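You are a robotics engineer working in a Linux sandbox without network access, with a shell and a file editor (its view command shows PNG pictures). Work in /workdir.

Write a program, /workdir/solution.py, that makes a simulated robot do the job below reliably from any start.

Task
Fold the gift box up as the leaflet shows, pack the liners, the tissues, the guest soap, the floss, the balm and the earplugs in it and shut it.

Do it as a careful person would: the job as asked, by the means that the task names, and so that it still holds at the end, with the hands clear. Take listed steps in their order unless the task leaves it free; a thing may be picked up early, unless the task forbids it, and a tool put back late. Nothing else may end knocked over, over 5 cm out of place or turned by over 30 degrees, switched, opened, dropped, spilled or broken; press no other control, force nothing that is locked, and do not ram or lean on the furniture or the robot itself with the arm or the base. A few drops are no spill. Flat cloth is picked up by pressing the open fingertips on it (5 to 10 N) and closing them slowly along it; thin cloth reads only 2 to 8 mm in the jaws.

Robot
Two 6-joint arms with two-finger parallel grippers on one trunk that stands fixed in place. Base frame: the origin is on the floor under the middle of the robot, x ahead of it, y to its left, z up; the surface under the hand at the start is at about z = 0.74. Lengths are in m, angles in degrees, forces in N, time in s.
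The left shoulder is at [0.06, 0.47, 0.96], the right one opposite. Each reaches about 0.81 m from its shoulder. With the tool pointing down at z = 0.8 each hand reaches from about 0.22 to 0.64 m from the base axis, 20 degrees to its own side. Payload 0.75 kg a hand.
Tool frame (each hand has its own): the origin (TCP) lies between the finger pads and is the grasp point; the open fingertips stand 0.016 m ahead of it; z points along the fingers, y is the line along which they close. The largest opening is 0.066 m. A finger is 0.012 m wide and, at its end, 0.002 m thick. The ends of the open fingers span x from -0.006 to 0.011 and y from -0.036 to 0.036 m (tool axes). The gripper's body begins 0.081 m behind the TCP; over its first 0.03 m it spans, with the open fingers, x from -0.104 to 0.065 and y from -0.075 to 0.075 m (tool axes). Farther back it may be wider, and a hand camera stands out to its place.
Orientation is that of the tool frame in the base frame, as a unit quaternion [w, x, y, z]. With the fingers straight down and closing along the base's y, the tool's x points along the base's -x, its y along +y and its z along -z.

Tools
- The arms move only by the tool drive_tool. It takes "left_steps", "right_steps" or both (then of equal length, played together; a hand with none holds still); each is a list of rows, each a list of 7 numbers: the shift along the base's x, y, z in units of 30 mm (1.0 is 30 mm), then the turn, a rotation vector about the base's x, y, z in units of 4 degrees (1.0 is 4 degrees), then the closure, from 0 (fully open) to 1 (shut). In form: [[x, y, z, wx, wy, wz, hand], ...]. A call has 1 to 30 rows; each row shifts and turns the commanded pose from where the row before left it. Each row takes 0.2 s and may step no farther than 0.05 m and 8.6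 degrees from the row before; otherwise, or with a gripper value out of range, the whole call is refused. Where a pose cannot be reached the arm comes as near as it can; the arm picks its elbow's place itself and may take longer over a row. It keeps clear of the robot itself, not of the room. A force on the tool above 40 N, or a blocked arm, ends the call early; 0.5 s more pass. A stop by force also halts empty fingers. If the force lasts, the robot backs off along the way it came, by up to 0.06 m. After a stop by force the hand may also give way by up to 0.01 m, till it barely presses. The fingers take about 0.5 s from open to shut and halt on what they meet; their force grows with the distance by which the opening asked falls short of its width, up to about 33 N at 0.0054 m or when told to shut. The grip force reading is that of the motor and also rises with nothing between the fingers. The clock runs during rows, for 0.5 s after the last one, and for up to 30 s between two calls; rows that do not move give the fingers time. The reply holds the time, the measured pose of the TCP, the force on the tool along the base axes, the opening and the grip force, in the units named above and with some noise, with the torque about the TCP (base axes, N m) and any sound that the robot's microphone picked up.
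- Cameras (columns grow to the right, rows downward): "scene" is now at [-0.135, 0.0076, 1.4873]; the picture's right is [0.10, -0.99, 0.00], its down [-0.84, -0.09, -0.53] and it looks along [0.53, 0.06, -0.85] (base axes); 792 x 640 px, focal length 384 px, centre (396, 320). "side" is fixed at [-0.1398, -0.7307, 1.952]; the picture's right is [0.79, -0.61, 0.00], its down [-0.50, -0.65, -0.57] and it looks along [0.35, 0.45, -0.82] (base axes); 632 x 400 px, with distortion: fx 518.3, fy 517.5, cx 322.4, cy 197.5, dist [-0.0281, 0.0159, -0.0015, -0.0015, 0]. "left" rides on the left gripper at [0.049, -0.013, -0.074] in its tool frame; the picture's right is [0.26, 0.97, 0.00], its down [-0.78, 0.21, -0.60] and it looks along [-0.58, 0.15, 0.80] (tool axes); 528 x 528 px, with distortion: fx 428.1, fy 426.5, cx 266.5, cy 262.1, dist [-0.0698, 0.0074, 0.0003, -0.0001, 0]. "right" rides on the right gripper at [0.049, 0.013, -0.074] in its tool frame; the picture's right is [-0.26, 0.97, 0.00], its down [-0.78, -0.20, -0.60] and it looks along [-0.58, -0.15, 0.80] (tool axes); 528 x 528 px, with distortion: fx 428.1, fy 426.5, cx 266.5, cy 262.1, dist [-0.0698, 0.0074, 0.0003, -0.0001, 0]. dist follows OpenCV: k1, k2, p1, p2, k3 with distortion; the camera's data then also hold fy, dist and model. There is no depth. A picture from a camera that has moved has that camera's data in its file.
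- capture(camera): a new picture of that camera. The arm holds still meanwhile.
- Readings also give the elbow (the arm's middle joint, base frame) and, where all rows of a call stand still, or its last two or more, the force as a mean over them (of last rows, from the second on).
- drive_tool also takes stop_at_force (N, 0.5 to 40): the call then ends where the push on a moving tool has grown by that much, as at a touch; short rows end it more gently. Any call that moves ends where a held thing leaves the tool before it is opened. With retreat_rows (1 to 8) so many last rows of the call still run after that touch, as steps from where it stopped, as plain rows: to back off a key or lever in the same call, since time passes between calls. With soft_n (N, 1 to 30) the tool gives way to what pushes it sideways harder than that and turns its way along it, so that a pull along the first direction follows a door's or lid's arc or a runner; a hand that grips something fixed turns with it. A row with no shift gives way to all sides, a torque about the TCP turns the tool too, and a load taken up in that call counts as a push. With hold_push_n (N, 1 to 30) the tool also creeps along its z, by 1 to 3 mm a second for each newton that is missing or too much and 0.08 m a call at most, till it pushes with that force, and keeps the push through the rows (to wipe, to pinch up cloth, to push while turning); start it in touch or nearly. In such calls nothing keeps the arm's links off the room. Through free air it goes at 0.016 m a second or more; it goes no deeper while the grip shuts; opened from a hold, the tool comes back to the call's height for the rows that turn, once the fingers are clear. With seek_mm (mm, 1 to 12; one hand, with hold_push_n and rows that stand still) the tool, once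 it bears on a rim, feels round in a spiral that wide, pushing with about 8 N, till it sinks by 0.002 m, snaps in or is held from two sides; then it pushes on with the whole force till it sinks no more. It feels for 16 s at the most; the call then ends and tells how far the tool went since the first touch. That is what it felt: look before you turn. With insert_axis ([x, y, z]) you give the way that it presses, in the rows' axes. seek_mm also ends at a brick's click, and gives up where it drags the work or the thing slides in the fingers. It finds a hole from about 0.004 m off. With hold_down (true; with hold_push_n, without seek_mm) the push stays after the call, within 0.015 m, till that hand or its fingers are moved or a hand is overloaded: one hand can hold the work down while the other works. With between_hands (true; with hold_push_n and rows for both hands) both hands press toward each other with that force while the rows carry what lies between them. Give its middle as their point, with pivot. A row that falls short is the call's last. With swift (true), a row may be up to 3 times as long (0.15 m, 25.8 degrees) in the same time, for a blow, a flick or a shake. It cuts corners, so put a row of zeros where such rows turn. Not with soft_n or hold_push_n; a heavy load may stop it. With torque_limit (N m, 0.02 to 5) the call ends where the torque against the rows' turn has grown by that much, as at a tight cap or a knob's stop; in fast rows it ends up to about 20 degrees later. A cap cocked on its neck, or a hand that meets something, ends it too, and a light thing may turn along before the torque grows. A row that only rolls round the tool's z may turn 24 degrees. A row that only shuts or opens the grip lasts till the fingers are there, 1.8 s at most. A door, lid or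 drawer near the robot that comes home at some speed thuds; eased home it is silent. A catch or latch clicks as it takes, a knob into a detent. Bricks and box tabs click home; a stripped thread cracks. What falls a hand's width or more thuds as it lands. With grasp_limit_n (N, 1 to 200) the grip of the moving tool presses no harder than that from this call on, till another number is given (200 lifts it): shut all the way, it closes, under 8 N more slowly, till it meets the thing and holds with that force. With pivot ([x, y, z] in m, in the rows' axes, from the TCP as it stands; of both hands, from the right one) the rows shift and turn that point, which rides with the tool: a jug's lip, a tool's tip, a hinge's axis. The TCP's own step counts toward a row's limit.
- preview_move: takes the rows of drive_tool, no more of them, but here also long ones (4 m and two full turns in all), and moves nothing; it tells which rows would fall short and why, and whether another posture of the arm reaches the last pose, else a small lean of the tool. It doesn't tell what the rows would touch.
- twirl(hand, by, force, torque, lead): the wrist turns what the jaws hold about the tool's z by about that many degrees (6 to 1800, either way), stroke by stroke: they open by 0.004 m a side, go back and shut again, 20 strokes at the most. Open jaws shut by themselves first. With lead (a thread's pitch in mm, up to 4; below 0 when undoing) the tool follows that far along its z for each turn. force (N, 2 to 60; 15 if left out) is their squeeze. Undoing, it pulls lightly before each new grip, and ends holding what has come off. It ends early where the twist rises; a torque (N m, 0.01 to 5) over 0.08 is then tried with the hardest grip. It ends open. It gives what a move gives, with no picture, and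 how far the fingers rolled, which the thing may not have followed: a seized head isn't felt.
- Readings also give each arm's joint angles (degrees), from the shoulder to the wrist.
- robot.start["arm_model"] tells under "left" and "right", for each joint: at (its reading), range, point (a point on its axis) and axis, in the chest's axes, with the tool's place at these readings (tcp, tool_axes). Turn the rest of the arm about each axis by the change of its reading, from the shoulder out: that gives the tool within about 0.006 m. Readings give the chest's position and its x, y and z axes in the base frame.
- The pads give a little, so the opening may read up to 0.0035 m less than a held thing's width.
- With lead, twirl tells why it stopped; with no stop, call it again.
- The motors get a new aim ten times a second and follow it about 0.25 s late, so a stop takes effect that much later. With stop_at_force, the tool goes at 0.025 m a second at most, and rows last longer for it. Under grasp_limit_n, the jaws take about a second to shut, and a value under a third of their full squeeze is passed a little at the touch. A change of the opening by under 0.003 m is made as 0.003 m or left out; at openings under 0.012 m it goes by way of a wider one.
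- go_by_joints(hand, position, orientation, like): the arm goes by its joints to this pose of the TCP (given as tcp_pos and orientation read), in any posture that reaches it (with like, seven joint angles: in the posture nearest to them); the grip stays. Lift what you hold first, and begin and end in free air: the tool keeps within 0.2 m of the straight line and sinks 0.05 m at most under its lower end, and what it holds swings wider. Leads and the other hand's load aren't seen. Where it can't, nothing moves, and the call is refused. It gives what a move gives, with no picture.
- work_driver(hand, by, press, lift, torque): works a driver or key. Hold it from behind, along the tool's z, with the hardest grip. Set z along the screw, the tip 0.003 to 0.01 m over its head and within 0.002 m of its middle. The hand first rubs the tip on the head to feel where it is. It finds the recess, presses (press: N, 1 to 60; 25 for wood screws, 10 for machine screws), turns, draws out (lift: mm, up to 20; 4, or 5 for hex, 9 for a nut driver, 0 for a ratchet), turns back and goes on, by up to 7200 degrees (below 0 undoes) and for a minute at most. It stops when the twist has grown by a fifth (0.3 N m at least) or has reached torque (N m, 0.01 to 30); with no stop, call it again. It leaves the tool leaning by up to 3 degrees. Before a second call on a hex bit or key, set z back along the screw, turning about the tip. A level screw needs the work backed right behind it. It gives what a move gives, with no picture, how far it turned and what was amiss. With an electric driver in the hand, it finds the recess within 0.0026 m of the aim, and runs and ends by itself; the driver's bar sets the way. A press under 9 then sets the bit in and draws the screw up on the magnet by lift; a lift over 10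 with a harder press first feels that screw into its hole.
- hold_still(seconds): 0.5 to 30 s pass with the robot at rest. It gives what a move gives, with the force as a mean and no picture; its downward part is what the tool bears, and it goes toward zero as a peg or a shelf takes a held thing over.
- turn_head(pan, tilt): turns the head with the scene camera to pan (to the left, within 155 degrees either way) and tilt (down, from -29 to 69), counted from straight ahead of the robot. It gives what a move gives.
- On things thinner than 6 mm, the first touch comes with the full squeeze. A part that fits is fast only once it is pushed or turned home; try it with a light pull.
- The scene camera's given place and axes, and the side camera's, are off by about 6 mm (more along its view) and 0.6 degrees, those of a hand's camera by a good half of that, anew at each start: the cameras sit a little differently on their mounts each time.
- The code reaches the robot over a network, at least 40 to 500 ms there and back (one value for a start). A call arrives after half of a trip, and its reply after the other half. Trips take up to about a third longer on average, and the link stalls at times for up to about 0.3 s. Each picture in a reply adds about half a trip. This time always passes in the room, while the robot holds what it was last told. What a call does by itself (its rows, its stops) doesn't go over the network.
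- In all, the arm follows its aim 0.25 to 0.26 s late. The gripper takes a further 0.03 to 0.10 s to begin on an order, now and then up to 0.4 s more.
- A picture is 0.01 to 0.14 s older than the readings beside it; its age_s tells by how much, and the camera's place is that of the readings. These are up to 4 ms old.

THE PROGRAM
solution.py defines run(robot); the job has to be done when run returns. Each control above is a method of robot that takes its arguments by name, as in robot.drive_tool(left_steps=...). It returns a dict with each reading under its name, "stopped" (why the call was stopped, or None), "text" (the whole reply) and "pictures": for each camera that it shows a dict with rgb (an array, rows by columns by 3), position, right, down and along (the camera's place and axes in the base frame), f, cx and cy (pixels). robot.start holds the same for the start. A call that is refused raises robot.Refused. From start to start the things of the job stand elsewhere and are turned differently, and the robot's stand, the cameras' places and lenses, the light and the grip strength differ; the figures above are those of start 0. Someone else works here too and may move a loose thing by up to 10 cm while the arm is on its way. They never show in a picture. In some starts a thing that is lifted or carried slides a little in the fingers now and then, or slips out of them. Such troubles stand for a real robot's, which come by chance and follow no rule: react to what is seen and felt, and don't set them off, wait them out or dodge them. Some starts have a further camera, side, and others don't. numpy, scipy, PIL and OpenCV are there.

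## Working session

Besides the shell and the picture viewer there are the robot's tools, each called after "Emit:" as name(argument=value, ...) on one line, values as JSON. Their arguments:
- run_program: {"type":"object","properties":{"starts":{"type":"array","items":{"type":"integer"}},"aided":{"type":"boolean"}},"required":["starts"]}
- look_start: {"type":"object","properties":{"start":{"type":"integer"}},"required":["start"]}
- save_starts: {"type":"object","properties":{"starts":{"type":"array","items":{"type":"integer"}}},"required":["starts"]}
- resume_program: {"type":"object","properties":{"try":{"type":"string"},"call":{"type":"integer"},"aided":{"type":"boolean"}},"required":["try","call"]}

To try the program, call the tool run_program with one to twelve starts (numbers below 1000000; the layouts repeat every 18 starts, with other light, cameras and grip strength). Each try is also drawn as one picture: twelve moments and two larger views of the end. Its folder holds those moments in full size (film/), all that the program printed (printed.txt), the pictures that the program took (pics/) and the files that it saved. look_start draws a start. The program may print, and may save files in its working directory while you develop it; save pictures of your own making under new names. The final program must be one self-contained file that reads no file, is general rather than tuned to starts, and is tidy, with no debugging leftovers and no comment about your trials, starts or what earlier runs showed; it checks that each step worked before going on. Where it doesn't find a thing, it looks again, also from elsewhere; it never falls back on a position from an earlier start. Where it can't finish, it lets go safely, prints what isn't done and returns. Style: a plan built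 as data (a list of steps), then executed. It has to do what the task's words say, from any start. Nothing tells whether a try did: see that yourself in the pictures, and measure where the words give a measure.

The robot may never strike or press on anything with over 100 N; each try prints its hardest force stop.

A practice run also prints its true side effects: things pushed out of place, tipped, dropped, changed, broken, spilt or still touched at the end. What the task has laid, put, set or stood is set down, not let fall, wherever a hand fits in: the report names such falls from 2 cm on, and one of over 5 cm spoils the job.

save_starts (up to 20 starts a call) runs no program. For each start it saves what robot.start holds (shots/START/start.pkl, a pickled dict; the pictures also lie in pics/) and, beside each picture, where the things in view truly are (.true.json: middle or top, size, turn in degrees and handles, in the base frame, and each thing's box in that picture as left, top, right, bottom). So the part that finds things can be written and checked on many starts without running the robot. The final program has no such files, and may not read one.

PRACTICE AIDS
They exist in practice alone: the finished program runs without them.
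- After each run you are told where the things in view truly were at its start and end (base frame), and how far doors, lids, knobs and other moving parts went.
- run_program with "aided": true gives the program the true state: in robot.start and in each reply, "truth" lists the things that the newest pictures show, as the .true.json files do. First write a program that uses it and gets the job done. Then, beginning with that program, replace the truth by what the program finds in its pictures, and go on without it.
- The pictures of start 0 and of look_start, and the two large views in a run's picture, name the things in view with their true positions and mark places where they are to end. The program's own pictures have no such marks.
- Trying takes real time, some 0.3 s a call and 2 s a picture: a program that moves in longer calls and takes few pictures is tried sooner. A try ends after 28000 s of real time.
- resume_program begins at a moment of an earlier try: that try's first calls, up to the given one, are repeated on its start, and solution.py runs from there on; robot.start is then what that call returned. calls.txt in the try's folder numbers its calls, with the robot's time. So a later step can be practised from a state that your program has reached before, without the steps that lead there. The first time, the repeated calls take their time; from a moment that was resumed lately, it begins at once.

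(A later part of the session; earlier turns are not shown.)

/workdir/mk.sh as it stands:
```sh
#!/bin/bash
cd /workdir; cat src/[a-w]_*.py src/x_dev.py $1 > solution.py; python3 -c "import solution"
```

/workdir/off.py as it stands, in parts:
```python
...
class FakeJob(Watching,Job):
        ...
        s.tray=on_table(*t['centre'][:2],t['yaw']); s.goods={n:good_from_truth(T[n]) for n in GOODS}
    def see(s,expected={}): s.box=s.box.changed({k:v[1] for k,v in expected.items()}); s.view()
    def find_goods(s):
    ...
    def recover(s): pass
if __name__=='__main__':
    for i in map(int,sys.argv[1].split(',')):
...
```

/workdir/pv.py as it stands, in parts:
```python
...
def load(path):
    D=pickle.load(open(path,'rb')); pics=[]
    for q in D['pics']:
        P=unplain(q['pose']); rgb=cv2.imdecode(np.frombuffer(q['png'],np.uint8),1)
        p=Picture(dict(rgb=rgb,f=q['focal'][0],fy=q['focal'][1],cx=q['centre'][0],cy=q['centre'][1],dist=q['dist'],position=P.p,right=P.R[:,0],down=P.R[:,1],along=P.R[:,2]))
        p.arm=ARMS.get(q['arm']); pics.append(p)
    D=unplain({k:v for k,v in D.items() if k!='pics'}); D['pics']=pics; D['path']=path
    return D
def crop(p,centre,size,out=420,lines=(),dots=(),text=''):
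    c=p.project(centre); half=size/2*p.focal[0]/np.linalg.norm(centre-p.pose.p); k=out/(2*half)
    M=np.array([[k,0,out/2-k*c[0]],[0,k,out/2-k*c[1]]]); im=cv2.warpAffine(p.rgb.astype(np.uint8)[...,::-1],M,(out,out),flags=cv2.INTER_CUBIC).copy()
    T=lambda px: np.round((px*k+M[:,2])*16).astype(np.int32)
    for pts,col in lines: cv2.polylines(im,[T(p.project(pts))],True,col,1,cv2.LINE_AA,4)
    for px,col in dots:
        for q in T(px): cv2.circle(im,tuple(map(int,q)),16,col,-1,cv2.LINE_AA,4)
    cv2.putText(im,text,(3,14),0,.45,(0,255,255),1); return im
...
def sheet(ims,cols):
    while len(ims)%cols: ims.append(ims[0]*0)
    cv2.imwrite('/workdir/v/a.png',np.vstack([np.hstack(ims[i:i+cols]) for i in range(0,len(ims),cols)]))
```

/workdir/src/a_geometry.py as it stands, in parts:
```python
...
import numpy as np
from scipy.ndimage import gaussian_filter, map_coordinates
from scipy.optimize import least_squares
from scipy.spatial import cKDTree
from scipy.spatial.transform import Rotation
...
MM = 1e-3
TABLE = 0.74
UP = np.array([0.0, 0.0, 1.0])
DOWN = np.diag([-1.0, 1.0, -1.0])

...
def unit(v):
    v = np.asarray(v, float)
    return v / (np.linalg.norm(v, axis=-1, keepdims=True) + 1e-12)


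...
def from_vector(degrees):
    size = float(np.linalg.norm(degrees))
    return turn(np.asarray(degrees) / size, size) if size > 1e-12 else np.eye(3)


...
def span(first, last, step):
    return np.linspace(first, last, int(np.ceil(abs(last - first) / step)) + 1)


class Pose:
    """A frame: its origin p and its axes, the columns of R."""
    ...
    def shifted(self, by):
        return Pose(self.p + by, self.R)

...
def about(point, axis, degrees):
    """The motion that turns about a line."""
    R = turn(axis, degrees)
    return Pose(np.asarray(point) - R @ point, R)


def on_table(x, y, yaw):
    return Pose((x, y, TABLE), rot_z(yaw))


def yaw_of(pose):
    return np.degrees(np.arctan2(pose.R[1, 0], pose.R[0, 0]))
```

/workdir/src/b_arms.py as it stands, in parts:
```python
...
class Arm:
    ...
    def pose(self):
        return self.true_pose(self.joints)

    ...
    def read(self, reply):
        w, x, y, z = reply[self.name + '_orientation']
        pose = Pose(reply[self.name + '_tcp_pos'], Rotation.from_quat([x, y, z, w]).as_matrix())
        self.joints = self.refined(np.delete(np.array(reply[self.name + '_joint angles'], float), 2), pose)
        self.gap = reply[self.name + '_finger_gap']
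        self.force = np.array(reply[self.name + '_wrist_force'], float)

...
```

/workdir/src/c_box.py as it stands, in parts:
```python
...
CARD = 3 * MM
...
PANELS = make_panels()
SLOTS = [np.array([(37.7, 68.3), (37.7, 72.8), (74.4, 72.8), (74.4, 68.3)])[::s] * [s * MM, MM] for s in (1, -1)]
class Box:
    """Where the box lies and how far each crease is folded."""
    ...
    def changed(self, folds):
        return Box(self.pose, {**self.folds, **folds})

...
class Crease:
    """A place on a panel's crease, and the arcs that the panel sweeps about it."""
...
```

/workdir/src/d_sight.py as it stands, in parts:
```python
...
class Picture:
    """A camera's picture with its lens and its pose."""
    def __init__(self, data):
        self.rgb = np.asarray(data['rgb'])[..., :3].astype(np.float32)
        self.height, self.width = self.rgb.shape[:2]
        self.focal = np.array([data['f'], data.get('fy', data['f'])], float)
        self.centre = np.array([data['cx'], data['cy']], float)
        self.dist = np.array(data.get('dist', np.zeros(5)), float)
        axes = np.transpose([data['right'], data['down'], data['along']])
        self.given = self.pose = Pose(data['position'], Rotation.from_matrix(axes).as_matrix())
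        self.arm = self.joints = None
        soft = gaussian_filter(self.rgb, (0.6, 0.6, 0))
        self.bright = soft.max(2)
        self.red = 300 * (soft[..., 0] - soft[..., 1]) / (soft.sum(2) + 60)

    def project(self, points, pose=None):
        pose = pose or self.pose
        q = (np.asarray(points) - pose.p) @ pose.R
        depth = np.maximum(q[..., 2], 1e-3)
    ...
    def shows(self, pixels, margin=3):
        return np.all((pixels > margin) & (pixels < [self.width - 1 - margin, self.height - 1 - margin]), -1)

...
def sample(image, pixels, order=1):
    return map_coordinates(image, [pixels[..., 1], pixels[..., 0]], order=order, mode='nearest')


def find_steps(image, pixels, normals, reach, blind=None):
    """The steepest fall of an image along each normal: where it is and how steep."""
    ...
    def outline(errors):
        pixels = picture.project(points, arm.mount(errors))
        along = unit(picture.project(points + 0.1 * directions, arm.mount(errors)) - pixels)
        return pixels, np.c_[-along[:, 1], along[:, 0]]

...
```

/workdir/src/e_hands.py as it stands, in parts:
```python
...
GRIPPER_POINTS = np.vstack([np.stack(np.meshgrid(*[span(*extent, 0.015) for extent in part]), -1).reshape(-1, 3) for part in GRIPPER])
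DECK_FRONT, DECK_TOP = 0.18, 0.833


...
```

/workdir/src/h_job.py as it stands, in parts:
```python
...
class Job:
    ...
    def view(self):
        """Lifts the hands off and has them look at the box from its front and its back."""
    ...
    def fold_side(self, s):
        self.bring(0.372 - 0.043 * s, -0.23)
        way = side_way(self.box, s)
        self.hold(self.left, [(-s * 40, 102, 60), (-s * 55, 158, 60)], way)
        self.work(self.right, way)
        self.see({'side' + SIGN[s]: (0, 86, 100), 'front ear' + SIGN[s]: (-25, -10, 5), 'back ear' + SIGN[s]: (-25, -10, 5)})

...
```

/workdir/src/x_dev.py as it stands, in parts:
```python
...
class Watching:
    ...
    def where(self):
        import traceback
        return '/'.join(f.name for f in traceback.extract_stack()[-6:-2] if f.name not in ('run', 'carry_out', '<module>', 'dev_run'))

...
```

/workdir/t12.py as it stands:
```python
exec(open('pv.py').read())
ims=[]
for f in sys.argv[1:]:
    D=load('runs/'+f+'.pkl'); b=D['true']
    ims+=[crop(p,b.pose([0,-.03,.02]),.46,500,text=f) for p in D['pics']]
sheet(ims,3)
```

View /workdir/v/a.png

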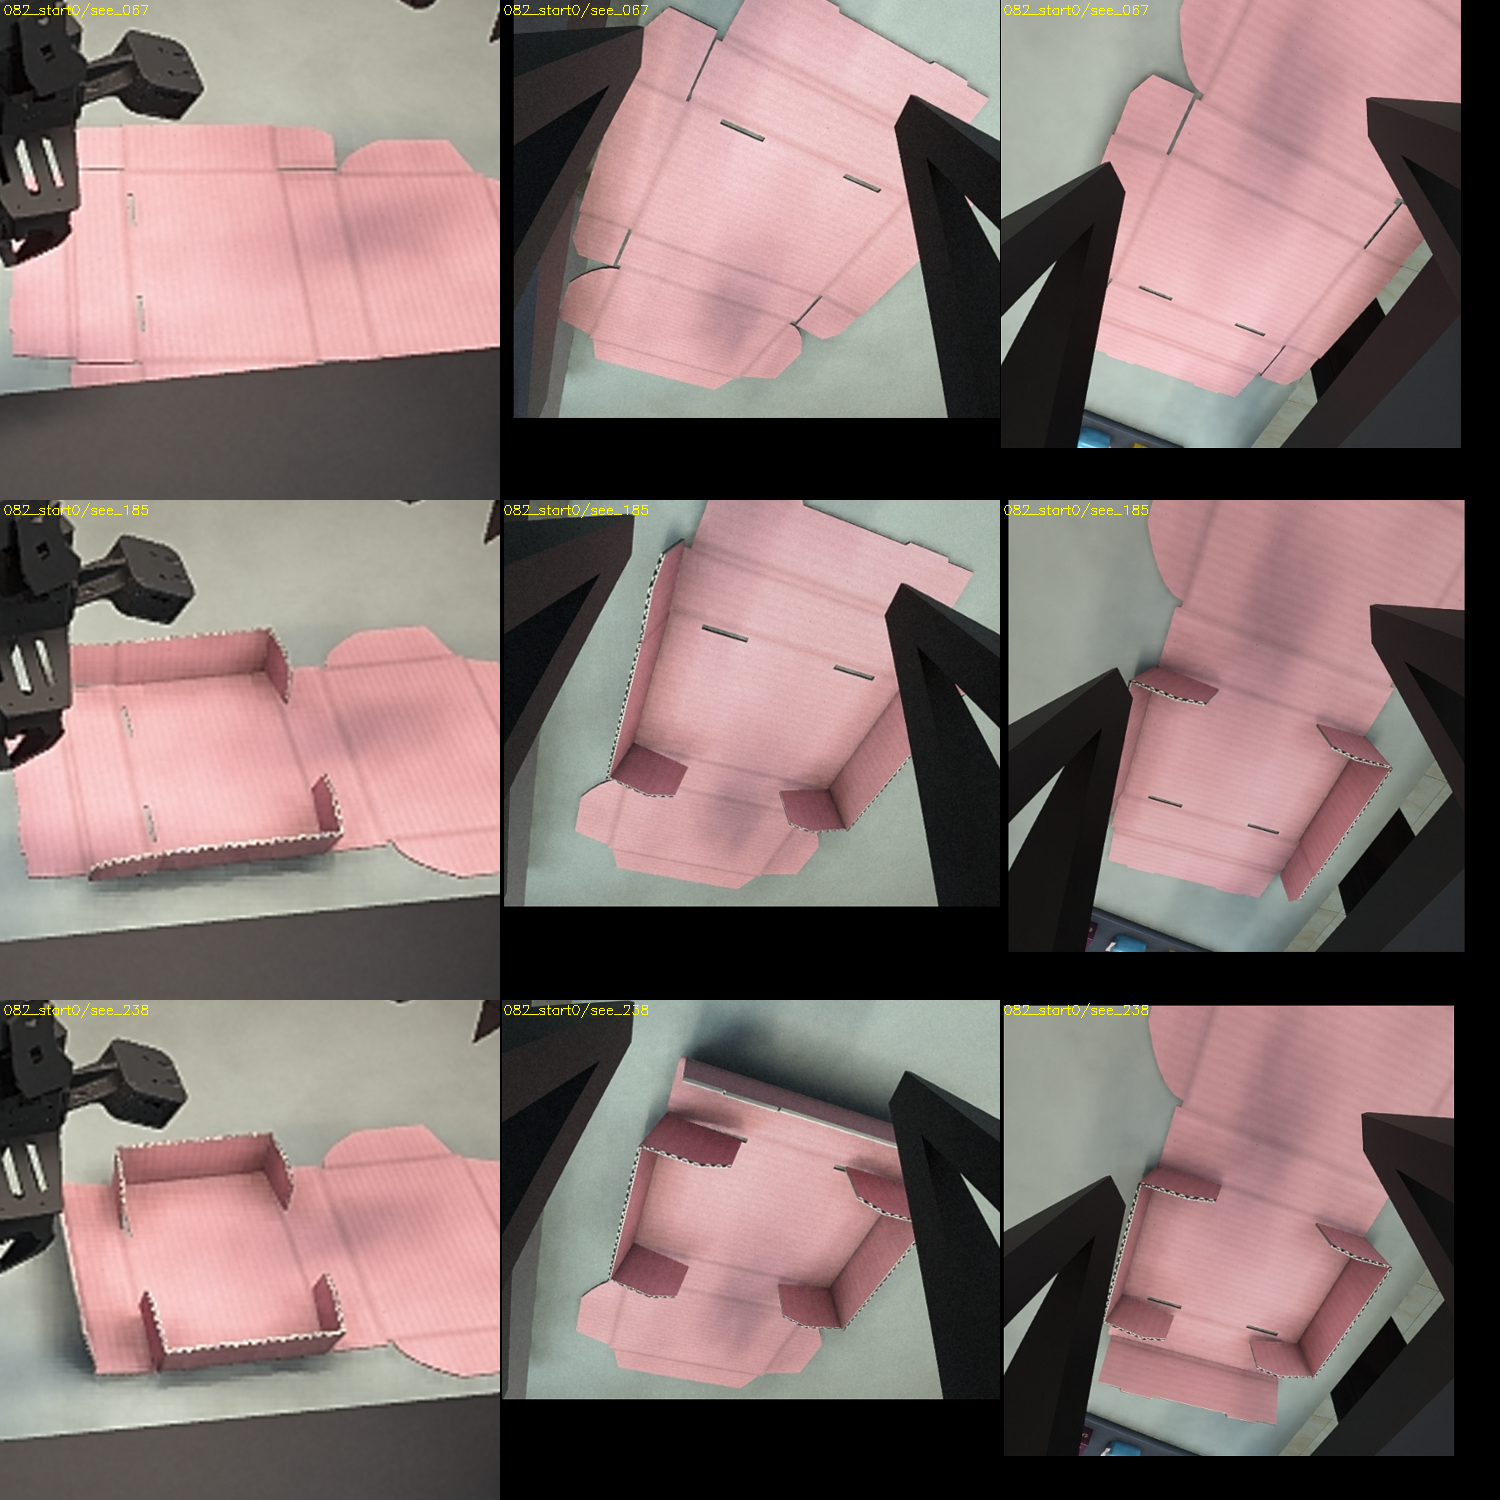

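```bash
cd /workdir && python3 t12.py 087_start12/see_292 087_start12/see_428 095_start12/see_444
```

```text
(no output)
```

View /workdir/v/a.png

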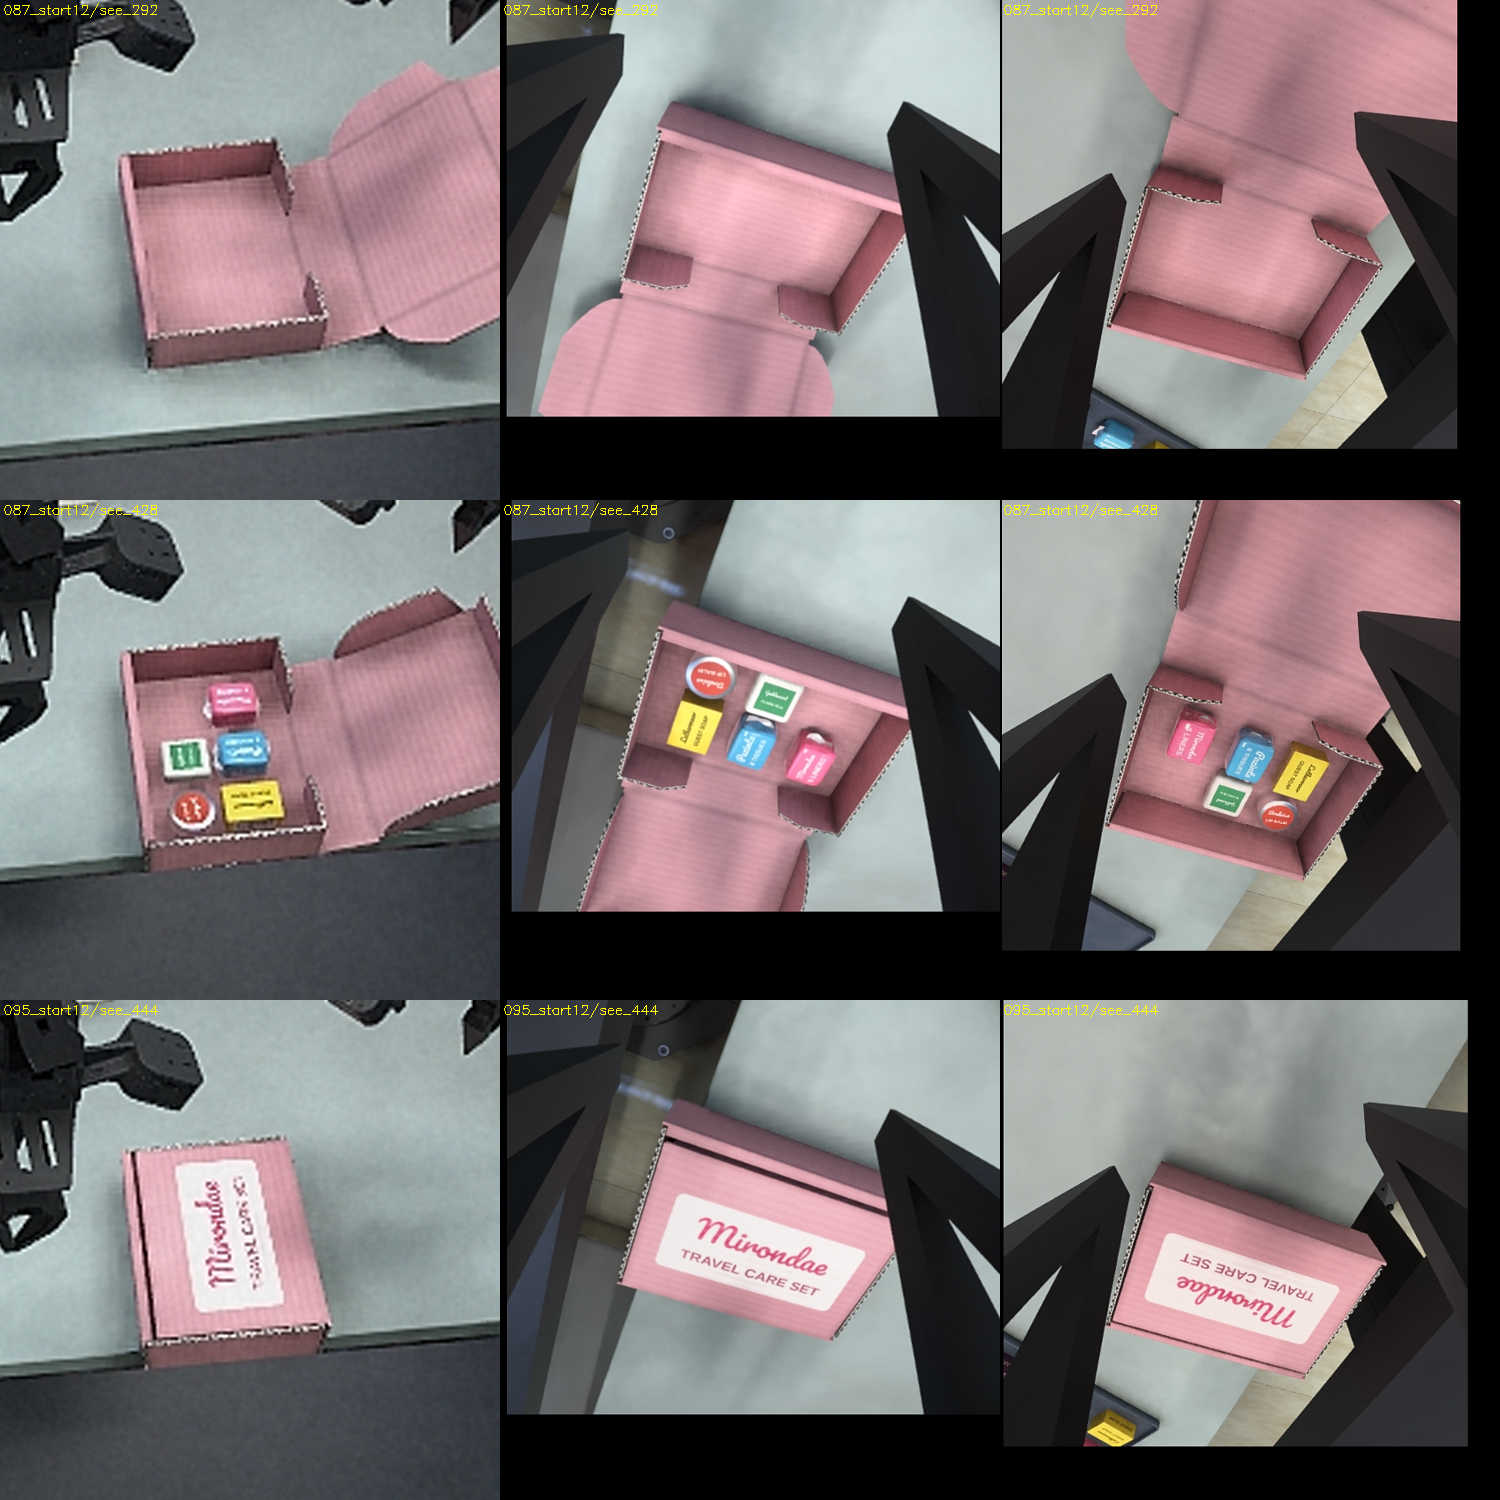

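```bash
cd /workdir && cat > src/dd_fit.py <<'E'

# ------------------------------------------------ seeing the half-folded box

NAMES = list(PANELS)
Outline = namedtuple('Outline', 'panel parent point along outward')


def make_outline(pitch=7 * MM):
    """Points along all cut edges (their parent is -1) and creases of the blank."""
    contours = {name: (panel[3][:, :2] / MM).astype(np.float32) for name, panel in PANELS.items()}
    loops = [(name, panel[3]) for name, panel in PANELS.items()] + [('floor', np.c_[slot, np.full(4, CARD / 2)][::-1]) for slot in SLOTS]
    rows = []
    for number, (name, loop) in enumerate(loops):
        sense = np.sign(cv2.contourArea((loop[:, :2] / MM).astype(np.float32), True)) * (1 if number < len(PANELS) else -1)
        for a, b in zip(loop, np.roll(loop, -1, 0)):
            outward, count = sense * np.cross(unit(b - a), UP), round(np.linalg.norm(b - a) / pitch)
            for k in range(count):
                point = a + (b - a) * (k + 0.5) / count
                beside = [other for other in NAMES if other != name and number < len(PANELS)
                          and cv2.pointPolygonTest(contours[other], tuple((point / MM + 0.4 * outward)[:2]), False) > 0]
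                if not beside or PANELS[name][0] in beside:
                    rows.append((NAMES.index(name), NAMES.index(beside[0]) if beside else -1, point, unit(b - a), outward))
    return Outline(*map(np.array, zip(*rows)))


def panel_bounds():
    """Each panel's convex hull as eight half planes."""
    bounds = np.zeros((len(PANELS), 8, 3))
    for k, panel in enumerate(PANELS.values()):
        planes = ConvexHull(panel[3][:, :2]).equations
        bounds[k] = planes[np.arange(8) % len(planes)]
    return bounds


def lineage(name):
    return [name] + lineage(PANELS[name][0]) if name else []


OUTLINE, BOUNDS = make_outline(), panel_bounds()
MOVES = np.array([[joint in lineage(name) for name in NAMES] for joint in NAMES])   # which panels each crease moves


class Edges:
    """The edges of a box at which a picture should show the card's colour ending."""

    def __init__(self, box, picture, panels=None):
        frames = list(box.frames().values())
        R, p = np.array([frame.R for frame in frames]), np.array([frame.p for frame in frames])
        chosen = np.ones(len(NAMES), bool) if panels is None else panels
        panel, parent, *flat = (field[chosen[OUTLINE.panel]] for field in OUTLINE)
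        points, along, outward = (np.einsum('nij,nj->ni', R[panel], vector) for vector in flat)
        points += p[panel]
        ray, normal, cut = unit(points - picture.pose.p), R[panel, :, 2], parent < 0
        side = np.cross(along, ray)
        length, side = np.linalg.norm(side, axis=1), unit(side)
        width = np.sum(side * outward, 1)
        side *= np.sign(width)[:, None]
        beyond = np.sum(side * np.einsum('nij,nj->ni', R[parent], flat[2]), 1)
        points += np.where(cut[:, None], -np.sign(np.sum(normal * ray, 1))[:, None] * normal, 1.2 * side) * CARD / 2
        pixels = picture.project(points)
        good = np.where(cut, np.abs(width) > 0.14, beyond < -0.02) & (length > 0.3) & picture.shows(pixels, 5)
        good &= (sample(picture.blind, pixels, 0) == 0) & ((panel > 0) | (box.folds['front'] < 60) | (np.abs(flat[0][:, 1] - 0.0705) > 0.004))
        good[good] = ~self.hidden(R, p, picture.pose.p, points[good], panel[good], parent[good])
        self.picture, self.panel, self.points, self.pixels, self.weight = picture, panel[good], points[good], pixels[good], length[good]
        tangent = unit(picture.project(self.points + along[good] * MM) - self.pixels)[:, ::-1] * [-1, 1]
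        self.across = tangent * np.sign(np.sum(tangent * (picture.project(self.points + side[good] * MM) - self.pixels), 1))[:, None]

    @staticmethod
    def hidden(R, p, eye, points, panel, parent):
        eyes = np.einsum('kji,kj->ki', R, eye - p)[:, None]
        rays = (points - eye) @ R
        share = (CARD / 2 - eyes[..., 2]) / (rays[..., 2] + 1e-12)
        hits = eyes[..., :2] + share[..., None] * rays[..., :2]
        inside = (hits @ BOUNDS[..., :2].transpose(0, 2, 1) + BOUNDS[:, None, :, 2]).max(2) < 1.5 * MM
        others = (np.arange(len(R))[:, None] != panel) & (np.arange(len(R))[:, None] != parent)
        return np.any(inside & others & (share > 0) & ((1 - share) * np.linalg.norm(rays, axis=2) > 2.5 * MM), 0)

    def support(self):
        """How well each edge shows, from 1 down to below 0."""
        offsets = np.arange(-3, 3.1) * (1.0 if self.picture.arm else 0.7)
        values = sample(self.picture.red, self.pixels[:, None] + self.across[:, None] * offsets[None, :, None])
        fall = np.clip((values[:, :-2] - values[:, 2:]) / 9, 0, 1) * [0.6, 0.9, 1.0, 0.9, 0.6]
        return self.weight * (fall.max(1, initial=0) - 0.4 - 0.5 * (values[:, :3].max(1, initial=0) < 9))


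def panel_scores(box, pictures, panels=None):
    views = [Edges(box, picture, panels) for picture in pictures]
    return sum(np.bincount(view.panel, view.support(), len(NAMES)) for view in views)


def search_place(box, pictures, panels, reach, swing):
    """The box moved to where the card's colour best fills its outline."""
    for cell, notch in ((reach / 8, swing / 5), (reach / 32, swing / 15)):
        steps = np.arange(-8, 9) * cell
        shifts = np.stack(np.meshgrid(steps, steps, 0), -1).reshape(-1, 1, 3)
        yaws = np.arange(-5, 6) * notch
        scores = np.zeros((len(yaws), len(shifts))) - 0.1 * np.linalg.norm(shifts[:, 0], axis=1) / 0.01
        for picture in pictures:
            edges = Edges(box, picture, panels)
            scale = np.linalg.norm(box.pose.p - picture.pose.p) / picture.focal[0]
            soft = gaussian_filter(np.where(picture.blind, 0.5, picture.red > 9), 0.6 * cell / scale)
            points, across = edges.points[::3], edges.across[::3] * max(0.8 * cell, 4 * MM) / scale
            for i, yaw in enumerate(yaws):
                pixels = picture.project(about(box.pose.p, UP, yaw)(points) + shifts)
                scores[i] += np.sum((sample(soft, pixels - across, 0) - sample(soft, pixels + across, 0)) * picture.shows(pixels), 1)
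        i, k = np.unravel_index(scores.argmax(), scores.shape)
        box = Box(about(box.pose.p, UP, yaws[i]).shifted(shifts[k, 0]) @ box.pose, box.folds)
    return box


def refine_box(box, pictures, reaches, spreads, panels=None):
    """Fits the box's place, its creases within their spreads, and a slight turn of each camera to the edges."""
    count = 3 + len(NAMES)
    first = np.r_[box.pose.p[:2] / MM, yaw_of(box.pose), list(box.folds.values()), np.zeros(2 * len(pictures))]
    spread = np.r_[30, 30, 10, spreads, np.repeat([0.25 if picture.arm else 0.12 for picture in pictures], 2)]
    state = first.copy()
    for reach in reaches:
        frames = box.frames()
        origins = np.array([box.pose.p] + [frames[name](PANELS[name][1]) for name in NAMES[1:]])
        axes = np.radians([UP] + [frames[name].R @ PANELS[name][2] for name in NAMES[1:]])
        normal, pull = np.diag(spread ** -2.0), (first - state) / spread ** 2
        for k, picture in enumerate(pictures):
            own = slice(count + 2 * k, count + 2 * k + 2)
            picture.pose = picture.believed @ Pose(R=from_vector([*state[own], 0]))
            edges, pixels = Edges(box, picture, panels), reach * (1.0 if picture.arm else 0.5)
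            found, peak = find_steps(picture.red, edges.pixels, edges.across, max(pixels, 1.5), picture.blind)
            miss = np.sum((found - edges.pixels) * edges.across, 1)
            slope = np.stack([np.sum((picture.project(edges.points + step) - edges.pixels) * edges.across, 1) for step in np.eye(3) * MM], 1) / MM
            turns = np.einsum('nkj,nj->nk', np.cross(axes, edges.points[:, None] - origins), slope) * MOVES.T[edges.panel]
            J = np.zeros((len(miss), len(state)))
            J[:, :2], J[:, 2], J[:, 4:count] = slope[:, :2] * MM, turns[:, 0], turns[:, 1:]
            J[:, own] = -np.radians(np.cross(edges.points - picture.pose.p, slope) @ picture.pose.R[:, :2])
            change = np.zeros(len(miss))
            weight = 0.2 * edges.weight * np.clip(peak / 5 - 0.4, 0, 1) / (1 + (miss / max(0.7, pixels / 2.5)) ** 2)
            normal, pull = normal + J.T @ (J * weight[:, None]), pull + J.T @ (weight * miss)
        state += np.linalg.solve(normal, pull)
        box = Box(on_table(state[0] * MM, state[1] * MM, state[2]), dict(zip(NAMES, state[3:count])))
    return box


def scan_folds(box, pictures, ranges):
    """Tries each uncertain crease all through its range, from the floor outward, and keeps the likeliest shapes."""
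    shapes, waiting = [box], np.array([name in ranges for name in NAMES])
    for k in np.flatnonzero(waiting):
        name, waiting[k] = NAMES[k], False
        loose = MOVES[waiting].any(0)
        crease, frames = Crease(box, name), box.frames()
        radius = max(np.linalg.norm(np.cross(frames[other](PANELS[other][3]) - crease.origin, crease.axis), axis=1).max()
                     for other, moved in zip(NAMES, MOVES[k]) if moved)
        low, likely, high = ranges[name]
        angles = span(low, high, np.degrees(3 * MM / radius))

        def merit(shape, panels=None):
            scores = panel_scores(shape, pictures, panels)
            return np.where(loose, np.maximum(scores, 0), scores).sum() - 0.06 * abs(shape.folds[name] - likely)

        peaks = []
        for shape in shapes:
            merits = np.array([merit(shape.changed({name: angle}), MOVES[k]) for angle in angles])
            tops = np.flatnonzero(merits >= maximum_filter1d(merits, 3))
            peaks += [shape.changed({name: angles[i]}) for i in tops[np.argsort(-merits[tops])[:3]]]
        merits = np.array([merit(shape) for shape in peaks])
        margin = 40 if (MOVES[k] & loose).any() else 3
        shapes = [peaks[i] for i in np.argsort(-merits)[:4] if merits[i] > merits.max() - margin]
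    return shapes[0]


def fit_box(box, pictures, ranges, reach=0.04, swing=10):
    """The box as the pictures show it, and the share of its edges that they bear out."""
    for picture in pictures:
        picture.pose = picture.believed
    box = box.changed({name: likely for name, (_, likely, _) in ranges.items()})
    doubtful = MOVES[[name in ranges and np.ptp(ranges[name]) > 30 for name in NAMES]].any(0)
    known = ~doubtful if np.sum(~doubtful[OUTLINE.panel]) > 150 else None
    spreads = np.array([6.0 if name in ranges else 1.0 for name in NAMES])
    box = search_place(box, pictures, known, reach, swing)
    box = refine_box(box, pictures, (8, 6, 4, 3), spreads / 2, known)
    box = scan_folds(box, pictures, ranges)
    box = refine_box(box, pictures, (4, 3, 3, 2, 2), spreads)
    views = [Edges(box, picture) for picture in pictures]
    return box, sum(np.sum(view.support() > 0) for view in views) / max(sum(len(view.panel) for view in views), 120)
E
python3 - <<'E'
def sub(f,a,b,n=1):
    s=open(f).read(); assert s.count(a)>=1,(f,a); open(f,'w').write(s.replace(a,b) if n==0 else s.replace(a,b,n))
sub('/workdir/src/a_geometry.py',"import gaussian_filter, map_coordinates","import gaussian_filter, map_coordinates, maximum_filter1d")
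sub('/workdir/src/a_geometry.py',"import cKDTree","import ConvexHull, cKDTree")
sub('/workdir/src/d_sight.py',"self.given = self.pose = Pose(","self.given = self.believed = self.pose = Pose(")
sub('/workdir/src/d_sight.py',"""/ (soft.sum(2) + 60)
""","""/ (soft.sum(2) + 60)
        shade = self.bright / np.percentile(self.bright, 85)
        dark = cv2.morphologyEx(((shade < 0.25) | (shade < 0.45) & (self.red < 27)).astype(np.uint8), cv2.MORPH_OPEN, np.ones((5, 5)))
        self.blind = cv2.dilate(dark, np.ones((5, 5), np.uint8))
""")
E
sed -i 's/\[a-w\]_\*/[a-w]*_*/' mk.sh; sed -i 's/\[a-x\]_\*/[a-x]*_*/' pv.py off.py; ls src | cat; cat > t13.py <<'E'
exec(open('pv.py').read())
def ranges_for(prior,expected):
    return {**{n:(a-12,a,a+12) for n,a in prior.folds.items() if abs(a)>3},**expected}
def dots(box,p):
    e=Edges(box,p); s=e.support(); return [(e.pixels[s>0],(0,255,0)),(e.pixels[s<=0],(255,0,0))]
def shade(p):
    q=Picture.__new__(Picture); q.__dict__=dict(p.__dict__); q.rgb=p.rgb+p.blind[...,None]*np.array([0,0,60],np.float32); q.rgb=q.rgb.clip(0,255); return q
if __name__=='__main__':
    F=[f for a in sys.argv[1:] for f in sorted(glob.glob('runs/'+a+'.pkl'))]; ims=[]
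    for f in F:
        D=load(f)
        if D['kind']!='box': continue
        T=D['true']; t=time.time(); R=ranges_for(D['prior'],D['expected']); b,q=fit_box(D['prior'],D['pics'],R)
        I=lambda v: np.round(v,1)
        print(f[5:-4].replace('_start','s').replace('/see',''),'%.1fs q%.2f'%(time.time()-t,q),I((b.pose.p-T.pose.p)[:2]/MM),I(yaw_of(b.pose)-yaw_of(T.pose)),' '.join('%s %.0f/%.0f'%(n.replace('front ear','fe').replace('back ear','be'),b.folds[n],T.folds[n]) for n in D['fresh'] if abs(b.folds[n]-T.folds[n])>2.5),flush=True)
        if len(F)<=3: ims+=[crop(shade(p),b.pose([0,-.05,.02]),.46,500,dots=dots(b,p),text=f[5:]) for p in D['pics']]
    if ims: sheet(ims,3)
E
python3 t13.py 082_start0/see_067 082_start0/see_238 087_start12/see_336
```

```text
a_geometry.py
b_arms.py
c_box.py
d_sight.py
dd_fit.py
e_hands.py
f_ways.py
g_goods.py
h_job.py
i_plan.py
x_dev.py
082s0_067 0.3s q0.86 [-0.1  0.3] 0.0 
082s0_238 0.7s q0.98 [0.2 0.6] -0.0 
087s12_336 1.6s q0.84 [-0.1  1.5] -0.4 fe- 99/90 rim 88/81 fe+ 84/90
```

View /workdir/v/a.png

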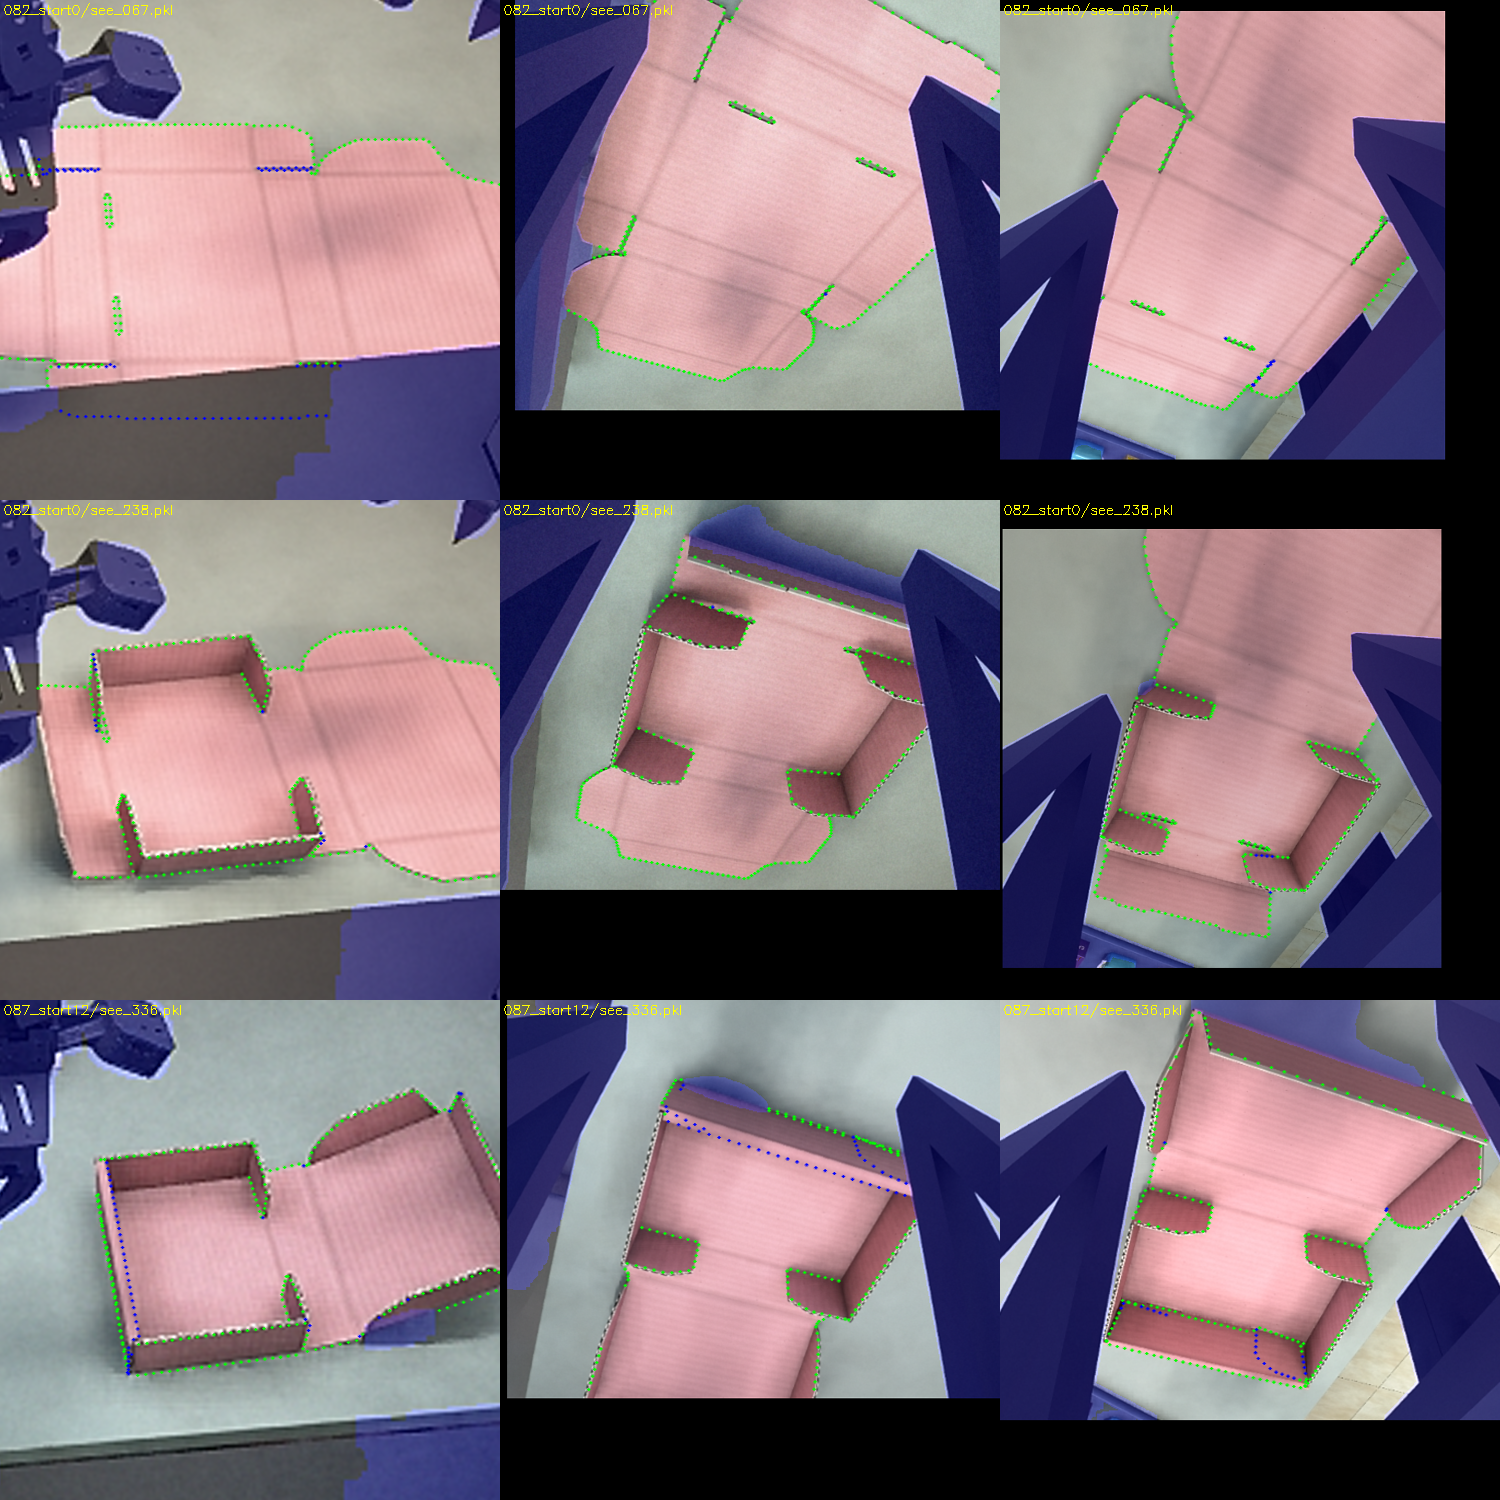

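```bash
cd /workdir && python3 - <<'E'
def sub(f,a,b,n=1):
    s=open(f).read(); assert s.count(a)>=1,(f,a); open(f,'w').write(s.replace(a,b) if n==0 else s.replace(a,b,n))
f='src/dd_fit.py'
sub(f,"""        good[good] = ~self.hidden(""","""        good &= points[:, 0] + ray[:, 0] * (DECK_TOP - points[:, 2]) / ray[:, 2] > DECK_FRONT + 5 * MM
        good[good] = ~self.hidden(""")
sub(f,"""        return np.any(inside & others & (share > 0) & ((1 - share) * np.linalg.norm(rays, axis=2) > 2.5 * MM), 0)""",
"""        before = (1 - share) * np.linalg.norm(rays, axis=2) > 2.5 * MM
        return np.any(inside & others & (share > 0) & (before | (parent >= 0)), 0)""")
sub(f,"""    def hidden(R, p, eye, points, panel, parent):
""","""    def hidden(R, p, eye, points, panel, parent):
        \"\"\"Which edges lie behind other panels, or are creases that lie before them.\"\"\"
""")
sub(f,"spreads = np.array([6.0 if name in ranges else 1.0 for name in NAMES])","spreads = np.array([6.0 if name in ranges else 0.4 for name in NAMES])")
sub(f,"            change = np.zeros(len(miss))\n","")
sub('src/e_hands.py',"DECK_FRONT, DECK_TOP = 0.18, 0.833\n","")
sub('src/a_geometry.py',"TABLE = 0.74\n","TABLE = 0.74\nDECK_FRONT, DECK_TOP = 0.18, 0.833      # the plate on which the arms stand\n")
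sub('t13.py',"""    return {**{n:(a-12,a,a+12) for n,a in prior.folds.items() if abs(a)>3},**expected}""","""    lk=prior.folds['inner']>90 and prior.folds['front']>85
    return {**{n:(a-12,a,a+12) for n,a in prior.folds.items() if abs(a)>3 and not (lk and n in('front','rim','inner','front ear+','front ear-'))},**expected}""")
E
(python3 t13.py '082_start0/see_*' '082_start9/see_*' > o1.txt &  python3 t13.py '082_start12/see_*' '08[3-9]*/see_*' '09*/see_*' > o2.txt; wait); cat o1.txt o2.txt
```

```text
082s0_045 0.3s q0.89 [-0.1  0.4] -0.0 
082s0_054 0.2s q0.90 [0.  0.1] 0.1 
082s0_067 0.3s q0.91 [-0.1  0.3] 0.0 
082s0_076 0.3s q0.88 [0.  0.3] -0.0 
082s0_088 0.4s q0.93 [-0.3  0.2] 0.1 fe+ -17/-10
082s0_099 3.1s q0.93 [-0.2  0.5] 0.1 fe+ -14/-10
082s0_108 0.4s q0.93 [-0.4  0.4] -0.1 
082s0_120 0.3s q0.89 [-0.3  0.3] 0.2 
082s0_129 0.4s q0.88 [-0.4  0.8] 0.0 
082s0_141 0.4s q0.93 [0.2 0.5] 0.1 
082s0_150 0.4s q0.93 [-0.   0.3] 0.0 
082s0_163 0.4s q0.94 [-0.1  0.3] 0.1 
082s0_172 0.4s q0.93 [0.1 0.4] -0.0 
082s0_185 0.4s q0.94 [-0.1  0.4] 0.0 
082s0_199 0.4s q0.95 [0.1 0.9] -0.1 
082s0_215 0.5s q0.96 [0.  0.3] 0.1 
082s0_229 0.5s q0.96 [0.1 0.4] 0.0 
082s0_238 0.6s q0.98 [0.2 0.6] -0.0 
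082s0_247 0.5s q0.97 [0.1 0.6] 0.1 
082s0_256 0.5s q0.95 [-0.2  0.7] 0.1 
082s0_271 0.9s q0.92 [0.3 0.6] -0.1 rim 85/70 inner 95/108 fe- 85/90 fe+ 79/90
082s0_286 4.9s q0.88 [0.5 0.5] -0.1 inner 46/55 rim 62/54 fe- 94/85 fe+ 96/85
082s0_301 0.7s q0.92 [-0.   0.9] -0.1 rim 82/70 inner 96/106 fe+ 81/90 fe- 85/90
082s9_045 0.3s q0.89 [0.1 0.3] -0.1 
082s9_058 0.3s q0.88 [ 0.  -0.2] -0.1 
082s9_070 0.4s q0.93 [-0.1  0.1] -0.1 
082s9_079 0.4s q0.92 [0.1 0.1] -0.1 
082s9_091 0.4s q0.91 [ 0.3 -0.3] -0.2 
082s9_103 0.5s q0.95 [ 0.3 -0.2] -0.2 
082s9_112 0.4s q0.93 [0.3 0.1] -0.2 
082s9_125 0.5s q0.95 [ 0.3 -0.1] -0.1 
082s9_138 0.6s q0.96 [-0.2  0.2] -0.2 
082s9_152 0.5s q0.96 [0.1 0. ] -0.1 
082s9_170 3.0s q0.96 [ 0.3 -0.2] -0.1 
082s9_184 0.5s q0.96 [0.2 0. ] -0.3 
082s9_193 0.7s q0.97 [-0.2 -0.2] -0.1 
082s9_202 0.7s q0.96 [ 0.  -0.1] -0.2 
082s9_211 0.6s q0.96 [0.  0.2] -0.2 
082s9_228 1.5s q0.17 [17.9 26.1] 20.8 inner 114/-1 rim 53/48 front 79/24 fe+ 80/89 side+ 92/70 fe- 95/90 be+ 75/91 back -0/6
082s9_237 0.6s q0.95 [-0.8 -0. ] -0.1 
082s9_246 0.5s q0.95 [-0.6 -0. ] -0.1 
082s9_255 0.5s q0.95 [-0.3  0.1] -0.2 
082s9_260 2.5s q0.92 [-0.3  0.5] -0.0 
082s9_269 0.7s q0.95 [-0.6  0.1] -0.1 
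082s9_278 0.6s q0.95 [-0.7  0.2] -0.3 
082s9_287 0.6s q0.95 [-0.6  0.2] -0.3 
082s9_292 2.6s q0.92 [-0.3  0.3] -0.1 
082s12_045 0.2s q0.89 [-0.7  0.3] -0.1 
082s12_058 0.2s q0.89 [-0.6  0. ] -0.1 
082s12_067 0.2s q0.89 [-0.8  0.2] 0.0 
082s12_079 0.3s q0.95 [-1.1 -0. ] 0.0 fe+ -14/-10
082s12_088 0.4s q0.94 [-0.3  0.2] 0.1 
082s12_102 2.5s q0.94 [-0.9  0.3] -0.1 
082s12_114 0.3s q0.91 [-0.6  0.2] 0.0 
082s12_126 0.4s q0.95 [-0.5  0.5] 0.0 
082s12_135 0.6s q0.95 [-0.4  0.2] 0.1 
082s12_151 0.6s q0.96 [-0.6  0.3] 0.0 
082s12_164 0.4s q0.96 [-0.8  0.7] -0.0 fe+ -12/-7
082s12_178 0.4s q0.94 [-0.9  0.6] 0.0 
082s12_187 0.4s q0.96 [-0.4  0.6] -0.0 
082s12_203 0.5s q0.96 [-0.1  0.1] 0.0 
082s12_217 0.5s q0.97 [-0.6 -0.2] -0.0 
082s12_226 0.5s q0.98 [-0.5  0.2] -0.0 
082s12_235 0.5s q0.98 [-0.2  0.5] -0.1 
082s12_244 0.5s q0.98 [-0.7  0.5] -0.2 
082s12_258 1.0s q0.89 [-1.   0.5] -0.1 inner 18/39 rim 78/64 fe+ 94/91
082s12_272 0.9s q0.90 [-0.6  0.5] 0.1 inner 28/46 rim 78/64 fe+ 91/88 fe- 92/89
082s12_290 0.9s q0.87 [-0.7 -0. ] 0.0 rim 92/72 inner 96/101 fe+ 83/90 fe- 102/90
083s12_235 0.5s q0.98 [0.  0.3] -0.1 
084s12_235 0.5s q0.98 [-0.1  0.6] -0.0 
084s12_244 0.5s q0.98 [-0.3  0.6] -0.0 
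085s12_235 0.4s q0.97 [-0.4  0.5] -0.1 
086s12_235 0.5s q0.97 [-0.1  0.5] -0.0 
087s12_266 0.8s q0.89 [0.1 0.1] -0.1 rim 93/80 inner 95/99 fe- 97/90 fe+ 84/90
087s12_278 0.3s q0.96 [-0.3  0.2] -0.2 
087s12_292 0.5s q0.89 [-0.   0.1] -0.2 back 33/21 lid 0/20
087s12_308 0.6s q0.96 [-0.6  0.9] -0.2 
087s12_323 0.6s q0.95 [-0.3  0.3] -0.2 
087s12_336 0.6s q0.95 [-0.3  1. ] -0.3 
087s12_348 0.9s q0.96 [-0.3  0.2] -0.0 
087s12_364 0.7s q0.95 [-0.5 -0.2] -0.0 
087s12_380 0.7s q0.94 [-1.   0.2] -0.1 
087s12_396 0.7s q0.93 [-1.1 -0.3] 0.0 
087s12_412 0.7s q0.93 [-1.  0.] 0.0 
087s12_428 1.0s q0.92 [-0.6  0.2] 0.0 
087s12_444 0.6s q0.92 [-0.6 -0.1] -0.1 
087s12_457 1.8s q0.15 [  18.  -134.8] -8.3 lid 16/32 flap 30/60 back 65/21 wing- 96/81 wing+ 73/80 be+ 99/87 side- 92/89
088s12_263 0.9s q0.89 [0.1 0.3] 0.0 rim 93/80 inner 95/99 fe- 97/90
088s12_275 0.4s q0.95 [-0.5  0.1] -0.1 
090s12_312 0.6s q0.94 [-0.5  0.3] 0.1 
090s12_328 0.6s q0.96 [-0.3  0.9] -0.1 
090s12_343 0.7s q0.94 [0.  0.4] -0.1 
090s12_357 0.7s q0.96 [-0.3  0.8] -0.4 
090s12_369 0.9s q0.95 [-0.8  0.2] 0.1 
093s12_369 1.1s q0.94 [-0.1 -0.2] -0.1 
093s12_382 0.8s q0.94 [-0.2  1.1] -0.2 
093s12_394 0.7s q0.93 [-0.2  0.1] 0.0 
095s12_380 0.7s q0.93 [-0.2  0.2] 0.1 wing+ 88/86
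095s12_392 0.6s q0.95 [-0.1 -0.2] 0.1 wing+ 88/85
095s12_404 0.6s q0.94 [0.2 0.8] -0.1 
095s12_416 0.7s q0.93 [-0.1  0.9] 0.1 wing+ 92/88
095s12_428 0.7s q0.94 [-0.   0.2] -0.2 
095s12_444 1.5s q0.91 [-0.3 -0.2] -0.2 flap 92/88
```

```bash
cd /workdir && cat > t14.py <<'E'
exec(open('t13.py').read().split("if __name__")[0])
rng=np.random.default_rng(0); ims=[]
for f,move in [('082_start9/see_228',0),('087_start12/see_457',0),('082_start0/see_067',1),('082_start0/see_185',1),('082_start0/see_238',1),('087_start12/see_278',1),('087_start12/see_412',1),('095_start12/see_444',1),('082_start12/see_258',1)]:
    D=load('runs/'+f+'.pkl'); T=D['true']; prior=D['prior']; t=time.time()
    if move:
        a=rng.uniform(0,6.3); prior=Box(on_table(*(prior.pose.p[:2]+.1*np.array([np.cos(a),np.sin(a)])),yaw_of(prior.pose)+rng.uniform(-25,25)),prior.folds)
    R=ranges_for(prior,D['expected']); b,q=fit_box(prior,D['pics'],R,.17,35)
    I=lambda v: np.round(v,1)
    print(f,'%.1fs q%.2f'%(time.time()-t,q),I((b.pose.p-T.pose.p)[:2]/MM),I(yaw_of(b.pose)-yaw_of(T.pose)),' '.join('%s %.0f/%.0f'%(n,b.folds[n],T.folds[n]) for n in D['fresh'] if abs(b.folds[n]-T.folds[n])>2.5),flush=True)
    if not move: ims+=[crop(shade(p),T.pose([0,-.05,.02]),.6,420,dots=dots(b,p),text=f) for p in D['pics']]
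sheet(ims,3)
E
python3 t14.py
```

```text
082_start9/see_228 1.2s q0.78 [-0.2 -0. ] -0.4 inner 109/-1 rim 74/48 back -0/6
087_start12/see_457 1.4s q0.78 [-0.7  0.9] -0.5 lid 75/32 flap 89/60 back 97/21 wing- 84/81 wing+ 74/80 back ear- 92/90
082_start0/see_067 0.4s q0.91 [-0.1  0.3] 0.0 
082_start0/see_185 0.5s q0.94 [-0.1  0.4] 0.0 
082_start0/see_238 0.8s q0.98 [0.2 0.6] -0.0 
087_start12/see_278 0.5s q0.96 [-0.3  0.2] -0.2 
087_start12/see_412 0.7s q0.93 [-1.1  0. ] 0.0 
095_start12/see_444 1.6s q0.90 [-0.2 -0.3] -0.1 flap 84/88 back ear+ 98/89
082_start12/see_258 1.0s q0.89 [-1.   0.6] -0.1 inner 18/39 rim 78/64 front ear+ 94/91
```

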